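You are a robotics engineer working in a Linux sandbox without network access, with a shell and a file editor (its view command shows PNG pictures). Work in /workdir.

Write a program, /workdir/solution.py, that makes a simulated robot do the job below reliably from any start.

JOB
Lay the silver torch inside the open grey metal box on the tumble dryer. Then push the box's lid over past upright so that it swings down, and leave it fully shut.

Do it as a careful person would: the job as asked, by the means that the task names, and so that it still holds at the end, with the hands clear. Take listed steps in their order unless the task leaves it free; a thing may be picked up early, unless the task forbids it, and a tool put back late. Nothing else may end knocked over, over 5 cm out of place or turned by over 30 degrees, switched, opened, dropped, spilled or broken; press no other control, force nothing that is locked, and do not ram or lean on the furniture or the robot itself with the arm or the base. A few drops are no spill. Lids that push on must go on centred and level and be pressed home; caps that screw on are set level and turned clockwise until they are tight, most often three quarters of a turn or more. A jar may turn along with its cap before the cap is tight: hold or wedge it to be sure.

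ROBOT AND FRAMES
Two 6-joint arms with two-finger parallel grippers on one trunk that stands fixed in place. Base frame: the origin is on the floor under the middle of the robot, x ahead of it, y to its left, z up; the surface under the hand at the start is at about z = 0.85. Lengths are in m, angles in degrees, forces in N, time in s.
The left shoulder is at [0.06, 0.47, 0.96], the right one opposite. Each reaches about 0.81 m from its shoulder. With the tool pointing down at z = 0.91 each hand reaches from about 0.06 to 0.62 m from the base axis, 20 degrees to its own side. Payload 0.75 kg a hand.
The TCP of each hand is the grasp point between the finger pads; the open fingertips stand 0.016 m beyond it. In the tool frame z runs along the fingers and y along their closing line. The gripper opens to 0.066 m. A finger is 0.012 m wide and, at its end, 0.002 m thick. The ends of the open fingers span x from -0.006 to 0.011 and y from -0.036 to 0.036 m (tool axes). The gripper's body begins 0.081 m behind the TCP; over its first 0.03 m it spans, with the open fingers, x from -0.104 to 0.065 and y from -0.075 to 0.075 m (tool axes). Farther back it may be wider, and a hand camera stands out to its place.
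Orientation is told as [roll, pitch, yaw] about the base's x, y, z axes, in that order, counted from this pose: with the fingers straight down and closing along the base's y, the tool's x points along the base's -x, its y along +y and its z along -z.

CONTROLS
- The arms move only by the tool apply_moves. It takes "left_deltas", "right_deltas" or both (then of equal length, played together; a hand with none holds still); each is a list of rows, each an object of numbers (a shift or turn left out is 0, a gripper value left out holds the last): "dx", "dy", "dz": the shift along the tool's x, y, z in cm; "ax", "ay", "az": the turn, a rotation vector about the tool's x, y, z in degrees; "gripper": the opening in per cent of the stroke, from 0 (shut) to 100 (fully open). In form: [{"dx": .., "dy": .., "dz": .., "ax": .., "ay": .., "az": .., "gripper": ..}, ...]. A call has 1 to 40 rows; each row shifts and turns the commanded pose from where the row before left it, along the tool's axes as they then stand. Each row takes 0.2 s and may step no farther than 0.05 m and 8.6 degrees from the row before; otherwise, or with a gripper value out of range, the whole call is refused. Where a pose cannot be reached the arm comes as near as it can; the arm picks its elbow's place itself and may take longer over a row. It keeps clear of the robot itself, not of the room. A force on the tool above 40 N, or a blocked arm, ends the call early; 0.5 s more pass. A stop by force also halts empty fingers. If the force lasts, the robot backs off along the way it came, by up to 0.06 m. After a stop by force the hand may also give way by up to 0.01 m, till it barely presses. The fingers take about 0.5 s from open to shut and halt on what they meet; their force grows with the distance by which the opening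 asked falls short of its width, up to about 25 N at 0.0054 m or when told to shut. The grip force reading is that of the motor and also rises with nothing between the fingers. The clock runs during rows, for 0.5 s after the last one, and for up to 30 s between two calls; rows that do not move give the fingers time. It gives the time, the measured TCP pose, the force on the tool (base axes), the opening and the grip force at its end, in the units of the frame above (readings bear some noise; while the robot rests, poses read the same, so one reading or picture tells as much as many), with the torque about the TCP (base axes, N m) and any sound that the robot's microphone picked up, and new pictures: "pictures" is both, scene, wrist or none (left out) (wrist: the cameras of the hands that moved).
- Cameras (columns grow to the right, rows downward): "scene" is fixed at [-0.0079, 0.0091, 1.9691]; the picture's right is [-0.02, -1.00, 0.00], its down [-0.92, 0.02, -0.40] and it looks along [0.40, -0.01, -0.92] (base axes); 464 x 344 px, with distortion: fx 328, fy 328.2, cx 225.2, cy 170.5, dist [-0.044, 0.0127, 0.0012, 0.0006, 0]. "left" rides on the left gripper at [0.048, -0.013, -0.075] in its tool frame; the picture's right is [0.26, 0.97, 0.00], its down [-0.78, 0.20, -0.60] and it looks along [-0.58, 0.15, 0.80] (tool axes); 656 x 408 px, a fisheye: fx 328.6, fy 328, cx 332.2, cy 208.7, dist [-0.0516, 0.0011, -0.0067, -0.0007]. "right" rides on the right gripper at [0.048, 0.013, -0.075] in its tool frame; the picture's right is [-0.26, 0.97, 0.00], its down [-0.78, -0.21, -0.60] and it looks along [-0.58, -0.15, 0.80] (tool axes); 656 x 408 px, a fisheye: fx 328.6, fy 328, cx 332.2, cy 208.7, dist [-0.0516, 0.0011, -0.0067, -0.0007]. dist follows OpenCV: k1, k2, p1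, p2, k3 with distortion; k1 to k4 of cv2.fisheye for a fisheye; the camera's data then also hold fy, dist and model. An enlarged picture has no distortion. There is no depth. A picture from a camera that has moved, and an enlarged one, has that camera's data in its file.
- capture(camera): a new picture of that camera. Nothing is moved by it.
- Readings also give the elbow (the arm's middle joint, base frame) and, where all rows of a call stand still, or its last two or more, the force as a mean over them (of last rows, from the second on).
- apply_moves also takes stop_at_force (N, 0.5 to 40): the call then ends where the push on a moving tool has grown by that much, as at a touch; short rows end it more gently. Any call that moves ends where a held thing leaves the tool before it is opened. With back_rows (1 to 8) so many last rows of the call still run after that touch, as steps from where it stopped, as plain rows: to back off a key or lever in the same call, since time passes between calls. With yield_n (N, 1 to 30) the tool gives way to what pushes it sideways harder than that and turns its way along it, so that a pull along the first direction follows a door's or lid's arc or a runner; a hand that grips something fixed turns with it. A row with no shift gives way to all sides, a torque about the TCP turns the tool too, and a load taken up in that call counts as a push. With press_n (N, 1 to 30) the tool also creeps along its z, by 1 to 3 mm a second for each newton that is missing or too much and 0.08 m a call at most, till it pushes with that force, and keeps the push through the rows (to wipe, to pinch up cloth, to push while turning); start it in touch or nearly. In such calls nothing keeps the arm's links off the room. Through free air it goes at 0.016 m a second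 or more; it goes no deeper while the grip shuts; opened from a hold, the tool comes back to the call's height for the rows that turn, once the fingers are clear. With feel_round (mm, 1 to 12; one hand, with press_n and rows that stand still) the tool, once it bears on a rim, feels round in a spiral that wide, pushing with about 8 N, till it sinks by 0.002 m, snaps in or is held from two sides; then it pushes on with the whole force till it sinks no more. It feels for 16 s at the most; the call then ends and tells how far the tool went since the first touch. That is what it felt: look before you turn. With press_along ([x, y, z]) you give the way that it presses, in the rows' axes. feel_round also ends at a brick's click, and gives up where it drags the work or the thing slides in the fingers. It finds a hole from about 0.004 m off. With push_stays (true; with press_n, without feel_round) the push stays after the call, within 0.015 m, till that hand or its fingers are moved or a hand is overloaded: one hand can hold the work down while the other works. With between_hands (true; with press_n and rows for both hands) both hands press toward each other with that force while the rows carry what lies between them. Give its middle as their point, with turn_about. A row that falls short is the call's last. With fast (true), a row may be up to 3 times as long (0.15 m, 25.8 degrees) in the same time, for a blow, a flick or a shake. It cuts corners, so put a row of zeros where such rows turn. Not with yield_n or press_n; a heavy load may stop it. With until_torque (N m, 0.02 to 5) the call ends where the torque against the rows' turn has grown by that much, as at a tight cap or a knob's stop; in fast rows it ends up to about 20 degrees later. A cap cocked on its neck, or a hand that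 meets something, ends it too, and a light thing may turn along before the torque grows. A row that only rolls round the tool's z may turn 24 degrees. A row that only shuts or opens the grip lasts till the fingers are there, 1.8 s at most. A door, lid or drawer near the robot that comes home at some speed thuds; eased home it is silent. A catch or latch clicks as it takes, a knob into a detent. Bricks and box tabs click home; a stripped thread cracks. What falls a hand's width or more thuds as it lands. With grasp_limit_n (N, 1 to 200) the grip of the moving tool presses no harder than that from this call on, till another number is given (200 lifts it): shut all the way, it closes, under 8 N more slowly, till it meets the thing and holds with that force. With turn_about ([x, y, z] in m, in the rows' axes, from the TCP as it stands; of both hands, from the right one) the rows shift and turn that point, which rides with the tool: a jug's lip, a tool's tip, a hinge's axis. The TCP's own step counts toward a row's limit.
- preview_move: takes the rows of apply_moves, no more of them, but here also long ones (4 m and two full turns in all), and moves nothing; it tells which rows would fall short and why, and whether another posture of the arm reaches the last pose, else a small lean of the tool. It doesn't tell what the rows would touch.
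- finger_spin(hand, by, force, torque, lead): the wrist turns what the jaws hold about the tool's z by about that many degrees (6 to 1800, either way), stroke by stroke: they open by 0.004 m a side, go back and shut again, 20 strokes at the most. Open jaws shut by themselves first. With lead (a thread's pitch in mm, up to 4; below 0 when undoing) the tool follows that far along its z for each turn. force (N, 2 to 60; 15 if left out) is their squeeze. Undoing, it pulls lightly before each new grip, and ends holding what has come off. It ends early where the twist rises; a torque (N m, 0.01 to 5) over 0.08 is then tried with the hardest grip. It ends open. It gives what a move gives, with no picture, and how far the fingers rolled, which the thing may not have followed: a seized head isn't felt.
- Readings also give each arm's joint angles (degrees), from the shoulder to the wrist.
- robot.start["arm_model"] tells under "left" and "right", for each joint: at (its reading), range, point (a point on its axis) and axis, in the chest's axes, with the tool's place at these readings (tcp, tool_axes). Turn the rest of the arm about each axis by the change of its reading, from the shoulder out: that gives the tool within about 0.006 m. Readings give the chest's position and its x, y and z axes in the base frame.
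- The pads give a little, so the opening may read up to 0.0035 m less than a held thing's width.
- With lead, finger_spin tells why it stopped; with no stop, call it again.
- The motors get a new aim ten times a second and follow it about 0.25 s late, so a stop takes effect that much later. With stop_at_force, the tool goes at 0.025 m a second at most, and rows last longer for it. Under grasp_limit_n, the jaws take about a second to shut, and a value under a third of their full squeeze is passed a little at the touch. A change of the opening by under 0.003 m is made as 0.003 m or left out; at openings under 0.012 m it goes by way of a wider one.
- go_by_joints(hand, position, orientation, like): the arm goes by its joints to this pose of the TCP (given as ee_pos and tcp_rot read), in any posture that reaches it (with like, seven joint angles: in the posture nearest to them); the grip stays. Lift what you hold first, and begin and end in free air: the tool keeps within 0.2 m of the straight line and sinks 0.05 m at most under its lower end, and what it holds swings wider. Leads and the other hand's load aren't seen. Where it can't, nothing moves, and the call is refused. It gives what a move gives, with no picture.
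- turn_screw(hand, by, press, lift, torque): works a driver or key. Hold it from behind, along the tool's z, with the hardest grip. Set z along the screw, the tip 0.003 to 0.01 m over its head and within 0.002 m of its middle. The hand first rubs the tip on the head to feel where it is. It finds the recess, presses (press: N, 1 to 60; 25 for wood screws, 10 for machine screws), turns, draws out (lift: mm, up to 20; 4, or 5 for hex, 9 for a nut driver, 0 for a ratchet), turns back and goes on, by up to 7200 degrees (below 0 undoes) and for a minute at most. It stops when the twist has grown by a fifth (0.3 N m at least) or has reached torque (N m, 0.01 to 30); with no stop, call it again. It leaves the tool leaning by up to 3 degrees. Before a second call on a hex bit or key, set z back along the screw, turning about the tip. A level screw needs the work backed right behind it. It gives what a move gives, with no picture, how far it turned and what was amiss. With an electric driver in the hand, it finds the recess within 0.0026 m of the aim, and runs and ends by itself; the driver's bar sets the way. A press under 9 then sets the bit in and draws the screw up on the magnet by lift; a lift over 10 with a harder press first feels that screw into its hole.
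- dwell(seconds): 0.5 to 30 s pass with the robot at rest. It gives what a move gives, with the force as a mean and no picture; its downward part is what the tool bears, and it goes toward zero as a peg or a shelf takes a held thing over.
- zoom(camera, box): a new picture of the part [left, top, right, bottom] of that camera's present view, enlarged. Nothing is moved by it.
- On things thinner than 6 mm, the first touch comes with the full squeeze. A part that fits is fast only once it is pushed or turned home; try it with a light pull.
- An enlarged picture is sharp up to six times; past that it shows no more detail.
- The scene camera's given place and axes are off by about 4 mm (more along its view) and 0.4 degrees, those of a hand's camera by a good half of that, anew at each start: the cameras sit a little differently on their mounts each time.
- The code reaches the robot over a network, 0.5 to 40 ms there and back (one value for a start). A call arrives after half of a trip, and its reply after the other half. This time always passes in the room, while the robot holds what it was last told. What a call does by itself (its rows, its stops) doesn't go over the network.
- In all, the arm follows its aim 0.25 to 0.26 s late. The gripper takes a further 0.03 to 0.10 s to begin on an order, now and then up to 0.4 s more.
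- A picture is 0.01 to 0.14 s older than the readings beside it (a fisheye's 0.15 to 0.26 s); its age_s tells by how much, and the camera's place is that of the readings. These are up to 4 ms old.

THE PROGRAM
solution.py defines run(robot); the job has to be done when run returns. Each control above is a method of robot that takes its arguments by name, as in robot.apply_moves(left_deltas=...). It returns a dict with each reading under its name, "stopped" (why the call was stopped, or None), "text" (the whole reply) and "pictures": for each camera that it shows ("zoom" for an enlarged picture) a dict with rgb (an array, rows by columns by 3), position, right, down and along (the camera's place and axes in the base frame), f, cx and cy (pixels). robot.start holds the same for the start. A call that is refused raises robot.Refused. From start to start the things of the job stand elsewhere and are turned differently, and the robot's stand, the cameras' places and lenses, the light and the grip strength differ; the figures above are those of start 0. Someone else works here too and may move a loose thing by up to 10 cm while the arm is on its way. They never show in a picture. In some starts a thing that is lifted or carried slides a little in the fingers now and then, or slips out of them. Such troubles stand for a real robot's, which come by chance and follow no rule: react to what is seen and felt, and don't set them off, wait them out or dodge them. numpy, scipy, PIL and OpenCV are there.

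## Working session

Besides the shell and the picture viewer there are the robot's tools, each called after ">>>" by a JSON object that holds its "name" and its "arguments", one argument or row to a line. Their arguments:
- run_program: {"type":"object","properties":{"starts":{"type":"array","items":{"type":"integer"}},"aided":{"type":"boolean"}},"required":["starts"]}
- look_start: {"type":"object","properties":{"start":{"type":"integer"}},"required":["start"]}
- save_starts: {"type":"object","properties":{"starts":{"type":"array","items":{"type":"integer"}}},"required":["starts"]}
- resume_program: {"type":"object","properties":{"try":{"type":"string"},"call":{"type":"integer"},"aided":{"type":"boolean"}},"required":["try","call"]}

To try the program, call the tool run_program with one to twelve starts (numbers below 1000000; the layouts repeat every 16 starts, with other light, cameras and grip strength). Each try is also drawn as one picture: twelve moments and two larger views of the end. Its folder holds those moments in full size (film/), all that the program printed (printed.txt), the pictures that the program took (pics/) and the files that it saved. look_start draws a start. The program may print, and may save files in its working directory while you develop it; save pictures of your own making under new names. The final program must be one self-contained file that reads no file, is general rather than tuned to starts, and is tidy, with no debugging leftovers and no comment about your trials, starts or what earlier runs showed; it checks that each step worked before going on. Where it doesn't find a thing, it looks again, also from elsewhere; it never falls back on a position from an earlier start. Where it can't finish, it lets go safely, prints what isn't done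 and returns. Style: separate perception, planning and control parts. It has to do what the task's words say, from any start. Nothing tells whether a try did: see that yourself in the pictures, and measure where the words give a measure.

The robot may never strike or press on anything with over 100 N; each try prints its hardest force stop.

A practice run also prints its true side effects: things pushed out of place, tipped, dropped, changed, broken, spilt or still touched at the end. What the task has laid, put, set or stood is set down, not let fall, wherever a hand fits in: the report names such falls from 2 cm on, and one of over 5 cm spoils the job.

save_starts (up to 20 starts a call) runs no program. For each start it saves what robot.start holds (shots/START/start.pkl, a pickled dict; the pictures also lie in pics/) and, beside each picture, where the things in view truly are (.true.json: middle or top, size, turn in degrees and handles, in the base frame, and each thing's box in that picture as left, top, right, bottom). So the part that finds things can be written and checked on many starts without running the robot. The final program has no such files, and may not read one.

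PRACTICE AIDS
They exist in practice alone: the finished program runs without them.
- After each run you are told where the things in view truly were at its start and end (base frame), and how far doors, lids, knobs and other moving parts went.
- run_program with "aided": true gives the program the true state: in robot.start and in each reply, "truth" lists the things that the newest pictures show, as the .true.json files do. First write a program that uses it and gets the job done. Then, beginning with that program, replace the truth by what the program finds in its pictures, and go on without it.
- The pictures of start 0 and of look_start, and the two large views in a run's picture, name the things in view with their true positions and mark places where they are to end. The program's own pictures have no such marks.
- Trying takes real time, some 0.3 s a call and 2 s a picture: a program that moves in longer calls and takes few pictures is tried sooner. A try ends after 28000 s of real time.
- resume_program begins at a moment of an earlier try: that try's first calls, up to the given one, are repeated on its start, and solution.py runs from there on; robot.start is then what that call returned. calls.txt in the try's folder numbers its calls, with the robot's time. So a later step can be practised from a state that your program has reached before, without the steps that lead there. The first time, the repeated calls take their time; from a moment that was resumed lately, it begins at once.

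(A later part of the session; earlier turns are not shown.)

```bash
cd /workdir; cat > dev/brief.sh <<'E'
#!/bin/bash
# brief.sh RUN : the log without routine lines; only the last truth line of each group
cut -c1-${2:-130} /workdir/runs/$1/out.txt | grep -v -E " box 0\.[34]| bias 0\.[34]| torch 0\.[0-5]" | awk '/TRUE.*torch/{if(!n++)print; else last=$0; next} {if(last)print last; last=""; n=0; print}'
E
chmod +x dev/brief.sh; for s in 427 409 413; do echo == $s; dev/brief.sh 016_start$s | sed -n '/FORCED/,$p'; done
```

```text
== 427
 24 FORCED DROP at row 7 of 19
      TRUE 25 torch [0.515, -0.033, 0.873, 164.0, 72.0]
Looking again, as the torch is not between the fingers.
 32 torch 0.787 [0.514 -0.030 167.5] -76.9 0.873 at [0.456 0.112 0.869]
 33 torch 0.777 [0.514 -0.030 167.7] -76.6 0.873 at [0.514 -0.030 0.873]
 34 torch 0.78 [0.514 -0.030 167.8] -77.2 0.873 at [0.576 -0.036 0.869]
 35 torch 0.76 [0.514 -0.030 168.3] -91.1 0.873 at [0.550 -0.142 0.869]
 36 torch 0.769 [0.514 -0.033 165.2] -34.1 0.873 at [0.432 -0.116 0.869]
 37 plan 0.000678 [-12.5 42.0 0.2] 1
 45 box 0.299 [0.543 -0.058 -0.305]
 47 by hand 7 0.405 False [-16.1 3.9 8.6 -1.1 -1.0 -0.4 -9.4]
 49 by hand 7 0.626 False [-3.9 -1.7 3.5 -1.8 0.2 2.9 9.5]
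 53 grasp [1.0 -5.7 15.3] 24.1 0.048
Looking again, as the fingers did not get down beside the torch.
      TRUE 54 torch [0.513, -0.031, 0.873, 165.0, 72.0]
      TRUE 54 cash box [0.544, -0.056, 0.854, -179.0, 0.0]
 60 torch 0.787 [0.513 -0.028 168.0] -77 0.873 at [0.468 -0.016 0.869]
 61 torch 0.789 [0.513 -0.028 167.8] -77.5 0.873 at [0.460 0.108 0.869]
 62 torch 0.809 [0.513 -0.028 168.1] -77.5 0.873 at [0.568 -0.032 0.869]
 64 plan 0.00208 [-11.6 38.6 -4.5] 1
 74 by hand 7 0.39 False [-19.2 4.2 6.4 -0.6 -2.7 -0.3 1.7]
 76 by hand 7 0.425 False [-8.2 0.6 3.2 -2.2 -2.0 2.1 3.3]
      TRUE 80 torch [0.514, -0.027, 0.873, 164.0, 72.0]
      TRUE 80 cash box [0.544, -0.052, 0.854, 180.0, 0.0]
 80 grasp [-0.5 -6.3 -0.1] 7.22 0.0487
      TRUE 82 torch [0.513, -0.029, 0.873, 161.0, 72.0]
 83 gripped [0.6 -2.3 -1.1] 0.0283 31.3
 84 by hand 6 0.27 False [-0.4 -1.4 -0.6 -22.9 -10.7 -2.0]
      TRUE 85 torch [0.51, -0.026, 0.874, 161.0, 74.0]
   ! 86 244.6 stopped in row 4 (left hand): the force on the tool passed its limit at 40 N (the readings are from after the stop);
      TRUE 86 torch [0.511, -0.025, 0.886, 162.0, 75.0]
      TRUE 88 torch [0.511, -0.056, 0.946, 143.0, 72.0]
 90 box 0.299 [0.542 -0.052 -0.471]
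 91 by hand 6 0.378 False [-7.0 2.1 -0.8 -40.4 -7.2 5.3]
 91 lay 0.00913 [-45.7 36.2 0.4]
      TRUE 92 torch [0.502, -0.043, 0.947, 127.0, 83.0]
      TRUE 100 torch [0.498, -0.047, 0.874, 130.0, 82.0]
101 down -18 12.4 0.0281
      TRUE 102 torch [0.503, -0.045, 0.873, 130.0, 72.0]
      TRUE 106 cash box [0.544, -0.048, 0.854, 178.0, 0.0]
109 torch 0.777 [0.506 -0.041 131.5] -88.6 0.873 at [0.476 0.004 0.869]
110 torch 0.791 [0.506 -0.041 131.4] -89.1 0.873 at [0.506 -0.041 0.873]
112 torch 0.772 [0.573 0.038 179.5] -109 0.873 at [0.468 0.104 0.869]
113 torch 0.707 [0.535 0.038 178.9] 115 0.873 at [0.641 0.037 0.869]
114 torch 0.799 [0.506 -0.041 131.3] -88.7 0.873 at [0.577 -0.099 0.869]
119 open lid 0.439
   ! 124 350.8 None ['heard: click'] ['_dropping_play', 'move', '<genexpr>', 'travel']
129 open lid 0.192
The torch is in the box and the lid is shut.
== 409
 26 FORCED DROP at row 21 of 25
   ! 27 71.5 None ['heard: thud'] ['_dropping_play', 'move', '<genexpr>', 'travel']
      TRUE 27 torch [0.415, -0.089, 0.872, -7.0, 108.0]
Looking again, as the torch is not between the fingers.
 34 torch 0.684 [0.266 0.129 -90.4] -31 0.869 at [0.360 0.220 0.869]
 36 torch 0.72 [0.411 -0.090 -10.5] 93.3 0.873 at [0.376 -0.088 0.869]
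 37 torch 0.715 [0.411 -0.089 -9.7] 95 0.873 at [0.476 -0.104 0.869]
 45 torch 0.732 [0.411 -0.089 -10.3] 93.5 0.873 at [0.427 0.007 0.869]
 46 torch 0.732 [0.411 -0.089 -10.0] 92.7 0.873 at [0.411 -0.089 0.873]
 54 torch 0.741 [0.524 -0.117 167.1] 41.5 0.904 at [0.360 -0.088 0.869]
 55 torch 0.777 [0.410 -0.089 -14.1] 175 0.873 at [0.524 -0.117 0.904]
 56 torch 0.747 [0.411 -0.089 -9.8] 92.6 0.873 at [0.410 -0.089 0.873]
 57 torch 0.747 [0.410 -0.089 -10.2] 93.8 0.873 at [0.468 -0.104 0.869]
 59 torch 0.665 [0.410 -0.089 -9.7] 95.5 0.873 at [0.396 -0.244 0.869]
 60 torch 0.604 [0.287 0.129 -94.6] 54 0.869 at [0.213 0.031 0.869]
 66 torch 0.768 [0.411 -0.089 -9.7] 93.7 0.873 at [0.434 0.008 0.869]
 67 torch 0.759 [0.411 -0.089 -9.8] 93 0.873 at [0.411 -0.089 0.873]
 73 torch 0.699 [0.411 -0.089 -9.7] 93.4 0.873 at [0.360 -0.088 0.869]
 74 torch 0.753 [0.411 -0.089 -9.5] 94.7 0.873 at [0.411 -0.089 0.873]
 75 torch 0.753 [0.411 -0.089 -10.2] 93.3 0.873 at [0.460 -0.104 0.869]
 81 plan 0.0275 [-14.7 24.4 -11.2] 1
 89 box 0.286 [0.440 -0.069 0.692]
 91 by hand 7 0.528 False [6.0 -4.0 5.0 1.7 -0.3 -4.5 -1.2]
 93 by hand 7 0.337 False [3.7 -3.2 -1.1 0.7 -3.3 -4.4 7.2]
 95 grasp [-0.8 2.5 -2.8] -6.17 0.0577
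      TRUE 96 torch [0.416, -0.091, 0.872, -8.0, 108.0]
 97 gripped [0.5 1.0 -2.7] 0.0281 32.8
 98 by hand 6 0.323 False [9.4 2.4 -2.1 4.8 1.4 0.4]
      TRUE 99 torch [0.415, -0.088, 0.878, -8.0, 109.0]
      TRUE 101 torch [0.428, -0.081, 0.944, -12.0, 109.0]
103 box 0.295 [0.440 -0.070 0.476]
104 by hand 6 0.413 False [-3.6 -1.1 -1.3 5.8 -0.7 -0.2]
104 lay 0.0259 [-15.3 24.4 -8.0]
      TRUE 105 torch [0.433, -0.08, 0.947, -12.0, 109.0]
      TRUE 112 torch [0.437, -0.083, 0.872, -12.0, 111.0]
113 down -11 15.5 0.0281
      TRUE 114 torch [0.438, -0.082, 0.872, -13.0, 108.0]
121 torch 0.736 [0.266 0.129 -90.4] -33.1 0.869 at [0.360 0.220 0.869]
123 torch 0.717 [0.434 -0.081 -15.7] 85.5 0.873 at [0.476 -0.100 0.869]
124 torch 0.721 [0.434 -0.081 -15.1] 93.9 0.873 at [0.380 -0.072 0.869]
127 torch 0.617 [0.272 0.116 -89.4] 19.7 0.869 at [0.360 0.216 0.869]
131 torch 0.759 [0.434 -0.081 -15.3] 93.4 0.873 at [0.428 0.009 0.869]
132 torch 0.709 [0.434 -0.081 -15.0] 93.4 0.873 at [0.434 -0.081 0.873]
141 torch 0.701 [0.434 -0.081 -15.2] 93.7 0.873 at [0.484 -0.100 0.869]
142 torch 0.713 [0.434 -0.081 -15.3] 93.6 0.873 at [0.434 -0.081 0.873]
144 torch 0.737 [0.433 -0.081 -16.0] 85.6 0.873 at [0.464 -0.243 0.869]
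145 torch 0.602 [0.434 -0.090 -26.7] 34.3 0.873 at [0.389 -0.243 0.869]
147 torch 0.668 [0.434 -0.082 -19.7] 79.9 0.873 at [0.546 -0.105 0.869]
148 torch 0.703 [0.460 0.006 -0.122] -73.4 0.873 at [0.494 0.134 0.869]
151 torch 0.652 [0.255 0.121 82.7] 76.4 0.869 at [0.364 0.208 0.869]
154 torch 0.758 [0.382 -0.070 -22.2] -54.7 0.898 at [0.524 -0.088 0.869]
155 torch 0.703 [0.546 -0.115 167.4] 52.6 0.91 at [0.382 -0.070 0.898]
158 torch 0.717 [0.434 -0.081 -15.2] 94.1 0.873 at [0.434 -0.081 0.869]
162 torch 0.616 [0.434 -0.081 -14.5] 93.5 0.873 at [0.360 -0.076 0.869]
163 torch 0.706 [0.434 -0.081 -14.8] 94.2 0.873 at [0.434 -0.081 0.873]
165 torch 0.72 [0.434 -0.081 -19.7] 80.1 0.873 at [0.460 -0.244 0.869]
168 torch 0.707 [0.434 -0.081 -21.6] -54.7 0.873 at [0.542 -0.116 0.869]
173 open lid 0.387
   ! 178 825.8 None ['heard: click'] ['_dropping_play', 'move', '<genexpr>', 'travel']
183 open lid 0.175
The torch is in the box and the lid is shut.
== 413
 25 FORCED DROP at row 7 of 18
      TRUE 26 torch [0.47, 0.055, 0.87, -5.0, 143.0]
      TRUE 26 cash box [0.495, 0.041, 0.854, -180.0, 0.0]
Looking again, as the torch is not between the fingers.
 33 torch 0.661 [0.333 0.191 -94.6] 2.9 0.869 at [0.464 0.244 0.869]
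 34 torch 0.796 [0.336 0.081 -87.0] 31.3 0.869 at [0.333 0.191 0.869]
 35 torch 0.796 [0.334 0.117 -89.7] 30.7 0.869 at [0.336 0.081 0.869]
 36 torch 0.649 [0.479 0.058 -7.0] 76 0.873 at [0.452 0.064 0.869]
 38 torch 0.716 [0.729 -0.301 88.6] 36.7 0.869 at [0.739 -0.300 0.869]
 40 torch 0.694 [0.521 0.117 0.596] -78.1 0.873 at [0.508 0.069 0.869]
 41 plan 0.0126 [-86.6 24.2 7.7] 0
 49 box 0.288 [0.507 0.043 -0.089]
 51 by hand 7 0.498 False [12.1 -6.6 -4.6 3.9 0.9 -7.2 20.4]
 53 by hand 7 0.44 False [14.7 -10.9 6.3 4.1 2.2 -6.6 11.6]
 56 grasp [2.9 -1.2 -0.8] 3.08 0.0578
Looking again, as the torch is not between the fingers.
 68 torch 0.649 [0.522 0.118 0.203] -75.9 0.873 at [0.484 0.060 0.869]
 69 torch 0.666 [0.517 0.117 0.598] -75.3 0.873 at [0.522 0.118 0.873]
 70 torch 0.727 [0.339 0.093 -88.9] 2 0.869 at [0.368 0.216 0.869]
 71 torch 0.828 [0.334 0.116 -89.7] 29.6 0.869 at [0.339 0.093 0.869]
 73 torch 0.766 [0.737 -0.390 91.9] 11.1 0.869 at [0.739 -0.300 0.869]
 74 plan 0.0215 [-89.4 28.8 4.5] 0
 84 by hand 7 0.481 True [3.9 8.0 9.7 0.3 -2.4 0.2 -6.5]
Looking again, as the hand's camera does not show the torch where it was.
 91 torch 0.607 [0.338 0.241 90.5] -46.7 0.869 at [0.464 0.244 0.869]
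 93 torch 0.661 [0.519 0.117 0.603] -75.8 0.873 at [0.480 0.060 0.869]
 94 torch 0.635 [0.479 0.058 -6.6] 75.2 0.873 at [0.519 0.117 0.873]
 95 torch 0.6 [0.324 -0.245 -88.2] -28.5 0.869 at [0.327 -0.234 0.869]
 96 torch 0.755 [0.737 -0.390 91.5] 8.95 0.869 at [0.739 -0.300 0.869]
 97 torch 0.707 [0.730 -0.300 87.9] 32.1 0.869 at [0.737 -0.390 0.869]
 99 torch 0.683 [0.340 0.102 91.3] -25.8 0.869 at [0.464 0.244 0.869]
100 torch 0.795 [0.334 0.116 -89.8] 29 0.869 at [0.340 0.102 0.869]
101 torch 0.618 [0.336 0.108 -91.6] -180 0.869 at [0.368 0.216 0.869]
102 torch 0.643 [0.479 0.058 -6.9] 75.6 0.873 at [0.420 0.064 0.869]
103 torch 0.645 [0.479 0.058 -6.8] 76.2 0.873 at [0.517 0.123 0.869]
104 torch 0.63 [0.479 0.058 -7.1] 75.6 0.873 at [0.490 0.064 0.869]
107 torch 0.706 [0.520 0.117 0.422] -74.8 0.873 at [0.505 0.183 0.869]
108 plan 0.0216 [-89.6 28.8 4.5] 0
118 by hand 7 0.531 True [13.5 1.1 7.7 -1.5 -5.0 0.9 -28.9]
Looking again, as the hand's camera does not show the torch where it was.
125 torch 0.611 [0.464 0.119 -7.9] -37.2 0.873 at [0.464 0.244 0.869]
126 torch 0.684 [0.479 0.058 -7.0] 75.5 0.873 at [0.464 0.119 0.873]
127 torch 0.645 [0.479 0.058 -7.2] 76.4 0.873 at [0.479 0.058 0.873]
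128 torch 0.654 [0.340 0.093 -89.1] 3.51 0.869 at [0.368 0.216 0.869]
129 torch 0.67 [0.324 -0.245 -88.7] -29 0.869 at [0.327 -0.235 0.869]
130 torch 0.714 [0.729 -0.301 88.5] 35.8 0.869 at [0.739 -0.300 0.869]
132 torch 0.68 [0.338 0.238 90.5] -43.6 0.869 at [0.464 0.244 0.869]
134 torch 0.639 [0.479 0.058 -6.9] 75.7 0.873 at [0.420 0.064 0.869]
135 torch 0.847 [0.333 0.116 -89.8] 29.4 0.869 at [0.334 0.115 0.869]
136 torch 0.651 [0.479 0.058 -6.7] 74.2 0.873 at [0.517 0.123 0.869]
137 torch 0.641 [0.479 0.058 -7.1] 76 0.873 at [0.490 0.064 0.869]
140 torch 0.703 [0.520 0.117 0.395] -74.8 0.873 at [0.505 0.183 0.869]
141 plan 0.0215 [-89.6 29.0 4.6] 0
151 by hand 7 0.483 True [6.1 2.7 7.6 -1.7 -1.6 2.2 -4.4]
Looking again, as the hand's camera does not show the torch where it was.
158 torch 0.719 [0.338 0.238 90.4] -43.4 0.869 at [0.460 0.244 0.869]
160 torch 0.642 [0.479 0.058 -6.8] 75.4 0.873 at [0.488 0.060 0.869]
162 torch 0.775 [0.737 -0.390 91.8] 11.6 0.869 at [0.739 -0.300 0.869]
163 torch 0.736 [0.730 -0.301 87.7] 31.1 0.869 at [0.737 -0.390 0.869]
166 torch 0.612 [0.338 0.241 90.6] -46.2 0.869 at [0.464 0.244 0.869]
167 torch 0.816 [0.336 0.113 -93.1] 40.4 0.869 at [0.338 0.241 0.869]
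168 torch 0.808 [0.334 0.117 -89.7] 30.5 0.869 at [0.336 0.113 0.869]
169 torch 0.632 [0.479 0.058 -6.8] 74.9 0.873 at [0.420 0.064 0.869]
170 torch 0.65 [0.479 0.058 -6.8] 74.8 0.873 at [0.517 0.123 0.869]
171 torch 0.637 [0.479 0.058 -7.1] 75.3 0.873 at [0.491 0.064 0.869]
174 torch 0.742 [0.521 0.117 0.569] -77.7 0.873 at [0.505 0.183 0.869]
175 plan 0.0134 [-92.7 19.4 8.2] 0
183 box 0.298 [0.507 0.043 0.004]
185 by hand 7 0.504 True [9.1 15.5 -9.3 5.6 -0.4 -1.4 -0.1]
Looking again, as the hand's camera does not show the torch where it was.
192 torch 0.687 [0.338 0.240 90.4] -44 0.869 at [0.464 0.244 0.869]
193 torch 0.661 [0.334 0.102 89.7] -29.1 0.869 at [0.338 0.240 0.869]
194 torch 0.642 [0.479 0.058 -7.1] 75.5 0.873 at [0.484 0.060 0.869]
195 torch 0.802 [0.334 0.102 91.1] -32 0.869 at [0.334 0.116 0.869]
196 torch 0.737 [0.357 -0.355 98.1] -11.6 0.869 at [0.327 -0.235 0.869]
197 torch 0.761 [0.737 -0.390 91.8] 11.7 0.869 at [0.739 -0.300 0.869]
198 plan 0.0113 [-89.1 24.3 2.6] 0
Stopped, as the hand could not get the torch into the box.
Not done: the torch is not laid in the box; the lid is not shut
```

```bash
cd /workdir; for s in 403 406 420 430 435 412 424; do echo == $s; dev/brief.sh 016_start$s 120 | sed -n '/FORCED/,$p' | grep -v -E "^ *[0-9]+ (torch|open lid|box)|click|is shut"; done
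```

```text
== 403
 48 FORCED DROP at row 9 of 29
      TRUE 49 torch [0.504, 0.272, 0.866, 109.0, 143.0]
Looking again, as the torch is not between the fingers.
 63 plan 0.0357 [-69.4 14.1 0.0] 1
 73 by hand 7 0.531 False [-6.9 2.4 3.6 -2.8 -1.0 3.6 12.4]
 75 by hand 7 0.502 False [0.5 6.6 2.2 -4.9 2.8 3.8 11.4]
 78 grasp [2.2 1.8 0.3] 6.08 0.0581
 81 gripped [0.1 2.4 -0.3] 0.0277 28.6
 82 by hand 6 0.453 False [-1.2 -1.4 -3.0 8.8 -1.2 0.9]
      TRUE 83 torch [0.5, 0.271, 0.87, 108.0, 142.0]
      TRUE 85 torch [0.55, 0.099, 0.976, 178.0, 131.0]
 88 by hand 6 0.47 False [-0.006 0.131 1.3 16.1 -7.0 -1.6]
 88 lay 0.0268 [1.6 6.3 -5.4]
      TRUE 89 torch [0.535, 0.097, 0.97, 178.0, 128.0]
      TRUE 97 torch [0.536, 0.096, 0.871, 178.0, 132.0]
 98 down -18 14.9 0.027
      TRUE 99 torch [0.537, 0.094, 0.87, -180.0, 143.0]
      TRUE 103 cash box [0.544, 0.094, 0.854, -180.0, 0.0]
== 406
 24 FORCED DROP at row 17 of 22
   ! 25 66.0 None ['heard: thud'] ['_dropping_play', 'move', '<genexpr>', 'travel']
      TRUE 25 torch [0.568, 0.046, 0.87, -6.0, 143.0]
      TRUE 25 cash box [0.545, -0.008, 0.854, -180.0, 0.0]
Looking again, as the torch is not between the fingers.
 37 plan 0.00274 [-4.5 35.9 0.3] 1
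 47 by hand 7 0.535 False [-4.8 -18.0 5.0 -0.9 -2.2 -2.6 1.1]
 49 by hand 7 0.464 False [-3.6 -18.0 3.8 -1.8 -2.4 -1.5 -2.4]
      TRUE 50 torch [0.569, 0.042, 0.87, -6.0, 143.0]
      TRUE 50 cash box [0.545, -0.012, 0.854, 180.0, 0.0]
 51 grasp [-2.6 1.4 -1.1] -5.26 0.0477
      TRUE 52 torch [0.571, 0.044, 0.874, -6.0, 131.0]
      TRUE 52 cash box [0.547, -0.017, 0.854, 179.0, 0.0]
 53 gripped [0.6 1.9 -1.7] 0.0345 33
 54 by hand 6 0.398 False [1.3 2.3 -2.1 1.6 4.6 2.2]
      TRUE 55 torch [0.569, 0.045, 0.874, -6.0, 131.0]
      TRUE 55 cash box [0.545, -0.016, 0.854, 179.0, 0.0]
   ! 56 163.6 stopped in row 6 (left hand): the force on the tool passed its limit at 40 N (the readings are from after 
      TRUE 56 torch [0.566, 0.046, 0.871, -6.0, 132.0]
   ! 57 165.5 stopped in row 8 (left hand): the force on the tool passed its limit at 40 N (the readings are from after 
      TRUE 57 torch [0.564, 0.045, 0.881, -6.0, 129.0]
      TRUE 57 cash box [0.544, -0.015, 0.859, 180.0, 0.0]
Looking again, as the torch is not between the fingers.
      TRUE 58 torch [0.562, 0.044, 0.87, -5.0, 143.0]
      TRUE 58 cash box [0.544, -0.014, 0.854, 180.0, 0.0]
 72 plan 0.0223 [-6.9 27.6 -3.5] 1
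 82 by hand 7 0.621 False [1.6 -15.2 17.3 0.5 2.1 5.3 -9.9]
 84 by hand 7 0.568 False [0.6 -9.7 13.7 -1.7 0.8 4.1 -15.5]
 87 grasp [1.5 1.8 2.6] 6.57 0.0576
      TRUE 89 torch [0.566, 0.051, 0.872, -9.0, 132.0]
      TRUE 89 cash box [0.541, -0.008, 0.854, 176.0, 0.0]
 90 gripped [2.4 2.2 4.1] 0.0339 33.1
 91 by hand 6 0.362 False [14.2 -1.2 -2.0 -11.3 -11.3 -2.4]
      TRUE 92 torch [0.563, 0.053, 0.872, -10.0, 132.0]
      TRUE 92 cash box [0.538, -0.006, 0.854, 175.0, 0.0]
      TRUE 93 torch [0.561, 0.047, 0.934, -14.0, 124.0]
      TRUE 93 cash box [0.534, 0.006, 0.885, 172.0, 0.0]
   ! 94 299.4 stopped in row 3 (left hand): the force on the tool passed its limit at 40 N (the readings are from after 
      TRUE 94 torch [0.549, 0.024, 0.87, -28.0, 144.0]
      TRUE 94 cash box [0.528, 0.0, 0.854, 167.0, 0.0]
Looking again, as the torch is not between the fingers.
      TRUE 95 torch [0.547, 0.022, 0.87, -29.0, 143.0]
108 plan 0.00789 [-27.5 30.0 1.5] 1
118 by hand 7 0.466 False [-1.0 -17.4 6.9 -2.1 -3.0 0.2 4.4]
120 by hand 7 0.449 False [4.5 -18.1 9.8 -2.3 -0.3 0.8 -1.0]
124 grasp [-1.1 -5.7 0.5] 12.8 0.048
      TRUE 126 torch [0.544, 0.017, 0.87, -28.0, 143.0]
127 gripped [-2.4 -3.5 0.7] 0.0273 33
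128 by hand 6 0.329 False [3.6 1.8 -3.5 -5.4 -1.3 -2.4]
      TRUE 129 torch [0.541, 0.019, 0.871, -28.0, 143.0]
      TRUE 131 torch [0.538, -0.019, 0.973, -32.0, 144.0]
134 by hand 6 0.397 False [-8.2 2.2 -2.9 0.8 -2.2 -1.7]
134 lay 0.0242 [-31.1 35.8 2.0]
      TRUE 135 torch [0.542, -0.019, 0.98, -32.0, 141.0]
      TRUE 143 torch [0.543, -0.022, 0.871, -31.0, 142.0]
143 down -11 13.8 0.0273
== 420
 25 FORCED DROP at row 7 of 24
      TRUE 26 torch [0.366, 0.12, 0.866, 116.0, 143.0]
Looking again, as the torch is not between the fingers.
 40 plan 0.0289 [-62.8 32.5 -2.0] 1
 50 by hand 7 0.445 False [-3.8 12.0 25.9 -2.1 2.7 0.1 -9.7]
 52 by hand 7 0.402 False [4.5 5.4 2.3 -3.0 2.7 0.4 -0.1]
 55 grasp [1.7 0.9 -1.0] 3.37 0.0579
      TRUE 57 torch [0.369, 0.122, 0.866, 119.0, 144.0]
 58 gripped [0.993 0.942 -1.8] 0.0278 29
 59 by hand 6 0.455 False [-5.6 3.3 -0.6 2.1 -2.4 -1.0]
      TRUE 60 torch [0.365, 0.125, 0.866, 118.0, 143.0]
      TRUE 64 torch [0.476, -0.066, 0.972, 148.0, 135.0]
 65 by hand 6 0.518 False [-5.2 0.3 2.4 -3.7 -1.8 -0.0]
 65 lay 0.0212 [-37.3 29.9 1.0]
      TRUE 66 torch [0.468, -0.059, 0.966, 141.0, 144.0]
      TRUE 75 torch [0.469, -0.061, 0.87, 143.0, 145.0]
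 75 down -18 14.5 0.0275
      TRUE 76 torch [0.469, -0.063, 0.87, 143.0, 143.0]
      TRUE 80 cash box [0.494, -0.062, 0.854, -180.0, 0.0]
== 430
 24 FORCED DROP at row 11 of 28
      TRUE 25 torch [0.474, 0.152, 0.872, 27.0, 0.0]
Looking again, as the torch is not between the fingers.
 34 plan 0.0245 [-152.8 34.3 8.7] 1
 44 by hand 7 0.762 True [11.9 3.9 8.4 -4.2 3.4 0.8 -11.2]
 46 by hand 7 0.77 True [11.6 3.2 9.4 -3.0 2.9 2.2 -12.7]
 50 grasp [2.8 2.4 4.6] -0.948 0.0577
 52 gripped [2.4 1.6 4.5] 0.0287 33.2
 53 by hand 6 0.68 False [-3.3 -1.3 -4.7 11.9 1.4 -2.0]
      TRUE 54 torch [0.47, 0.154, 0.873, 26.0, 1.0]
   ! 55 144.2 stopped in row 5 (left hand): the held thing left the tool; the commanded pose is now the measured one [] 
      TRUE 55 torch [0.47, 0.151, 0.872, 27.0, 0.0]
Looking again, as the torch is not between the fingers.
 65 plan 0.0251 [-152.1 34.2 7.3] 1
 75 by hand 7 0.788 True [12.2 2.8 8.4 -3.4 3.5 2.0 -13.0]
 77 by hand 7 0.754 True [9.6 2.6 8.5 -3.5 1.9 1.9 -14.2]
 81 grasp [2.8 0.7 3.9] 7.88 0.0577
 84 gripped [1.0 1.3 3.9] 0.029 32.9
 85 by hand 6 0.7 True [-1.3 0.3 -4.1 -12.2 1.3 -1.0]
      TRUE 86 torch [0.468, 0.153, 0.878, 27.0, 1.0]
      TRUE 88 torch [0.524, -0.013, 0.982, 142.0, 14.0]
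 91 by hand 6 0.716 True [-9.8 -0.6 -2.3 -6.9 0.3 -1.3]
 91 lay 0.0223 [-33.0 32.9 0.5]
      TRUE 92 torch [0.518, -0.011, 0.973, 144.0, 11.0]
      TRUE 100 torch [0.519, -0.012, 0.877, 146.0, 12.0]
100 down -11 12.3 0.0283
      TRUE 101 torch [0.516, -0.018, 0.876, 147.0, 0.0]
== 435
 26 FORCED DROP at row 6 of 18
      TRUE 27 torch [0.504, 0.26, 0.867, 38.0, 108.0]
      TRUE 27 cash box [0.545, 0.091, 0.854, -180.0, 0.0]
Looking again, as the torch is not between the fingers.
 36 plan 0.0356 [-139.1 15.9 -0.0] 1
 46 by hand 7 0.686 True [-12.3 -3.2 -2.7 -4.4 2.4 0.9 4.0]
 48 by hand 7 0.523 True [-11.1 -4.9 1.2 -1.7 2.3 1.1 0.4]
Looking again, as the hand's camera does not show the torch where it was.
 57 plan 0.0356 [-139.1 15.9 -0.0] 1
 67 by hand 7 0.646 True [-11.7 -5.9 -4.5 -3.5 3.2 0.9 4.4]
 69 by hand 7 0.573 False [-9.9 -0.7 7.2 -1.3 0.8 2.6 -21.1]
 73 grasp [3.0 -0.9 -0.6] 3.1 0.0576
      TRUE 75 torch [0.506, 0.258, 0.867, 39.0, 108.0]
 76 gripped [2.5 -1.0 -0.9] 0.027 33
 77 by hand 6 0.768 False [-13.8 -1.5 0.2 -10.8 -0.8 -2.1]
      TRUE 78 torch [0.501, 0.261, 0.87, 39.0, 106.0]
      TRUE 80 torch [0.541, 0.102, 0.973, 177.0, 105.0]
 83 by hand 6 0.734 False [1.8 0.8 2.6 -13.8 -0.6 0.8]
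 83 lay 0.0283 [0.6 17.4 0.0]
      TRUE 84 torch [0.543, 0.099, 0.97, 176.0, 105.0]
      TRUE 92 torch [0.548, 0.099, 0.872, 176.0, 105.0]
 92 down -11 13.4 0.027
      TRUE 93 torch [0.547, 0.102, 0.871, 178.0, 108.0]
      TRUE 94 torch [0.546, 0.104, 0.871, 179.0, 108.0]
      TRUE 97 cash box [0.543, 0.098, 0.854, -179.0, 0.0]
== 412
 26 FORCED DROP at row 8 of 18
      TRUE 27 torch [0.461, 0.016, 0.876, -13.0, 36.0]
Looking again, as the torch is not between the fingers.
 36 plan 0.00845 [-14.9 23.1 -3.4] 1
 46 by hand 7 0.812 True [8.7 0.3 9.8 1.6 4.4 0.3 -4.7]
 48 by hand 7 0.725 True [6.6 2.4 0.3 -0.6 -1.7 -0.3 -3.3]
 52 grasp [-0.3 -7.4 3.5] 15.7 0.0479
      TRUE 53 torch [0.46, 0.021, 0.876, -14.0, 36.0]
      TRUE 53 cash box [0.493, -0.005, 0.854, 179.0, 0.0]
      TRUE 54 torch [0.459, 0.018, 0.876, -10.0, 36.0]
 55 gripped [-0.911 0.352 1.5] 0.0291 32.3
 56 by hand 6 0.69 True [-3.0 1.8 -0.3 -2.7 -1.0 3.8]
      TRUE 57 torch [0.459, 0.022, 0.877, -10.0, 37.0]
      TRUE 59 torch [0.494, -0.019, 0.978, -16.0, 35.0]
 62 by hand 6 0.705 True [-3.0 -0.2 -1.7 2.5 7.3 -3.2]
 62 lay 0.0279 [-1.2 28.5 -0.6]
      TRUE 63 torch [0.509, -0.004, 0.982, 1.0, 34.0]
      TRUE 70 torch [0.511, -0.005, 0.876, 2.0, 38.0]
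 71 down -11 12.2 0.0291
== 424
 24 FORCED DROP at row 12 of 27
      TRUE 25 torch [0.465, -0.068, 0.876, -30.0, 36.0]
      TRUE 25 cash box [0.495, -0.059, 0.854, -180.0, 0.0]
Looking again, as the torch is not between the fingers.
 34 plan 0.0189 [-31.0 31.5 -0.3] 1
 44 by hand 7 0.793 True [-9.2 8.3 4.9 -1.6 -0.6 0.1 1.7]
 46 by hand 7 0.723 True [-6.4 9.0 4.8 -2.4 0.5 0.2 0.9]
 48 grasp [-0.4 2.9 0.1] -4.04 0.0576
      TRUE 49 torch [0.467, -0.067, 0.876, -30.0, 36.0]
 50 gripped [0.4 2.2 0.0] 0.0269 20.1
 51 by hand 6 0.576 True [7.0 2.5 -3.4 6.0 0.1 -0.2]
      TRUE 53 torch [0.465, -0.068, 0.94, -32.0, 35.0]
      TRUE 54 torch [0.483, -0.071, 0.95, -22.0, 26.0]
 57 by hand 6 0.659 True [-9.7 0.3 4.4 -0.3 1.7 1.2]
 57 lay 0.0197 [-26.3 34.0 -5.8]
      TRUE 58 torch [0.489, -0.07, 0.959, -26.0, 29.0]
      TRUE 67 torch [0.494, -0.072, 0.878, -26.0, 30.0]
 67 down -18 18.6 0.0269
      TRUE 68 torch [0.492, -0.073, 0.876, -26.0, 36.0]
   ! 70 161.9 stopped in row 2 (left hand): the force on the tool passed its limit at 40 N (the readings are from after 
      TRUE 74 cash box [0.496, -0.058, 0.854, 180.0, 0.0]
```

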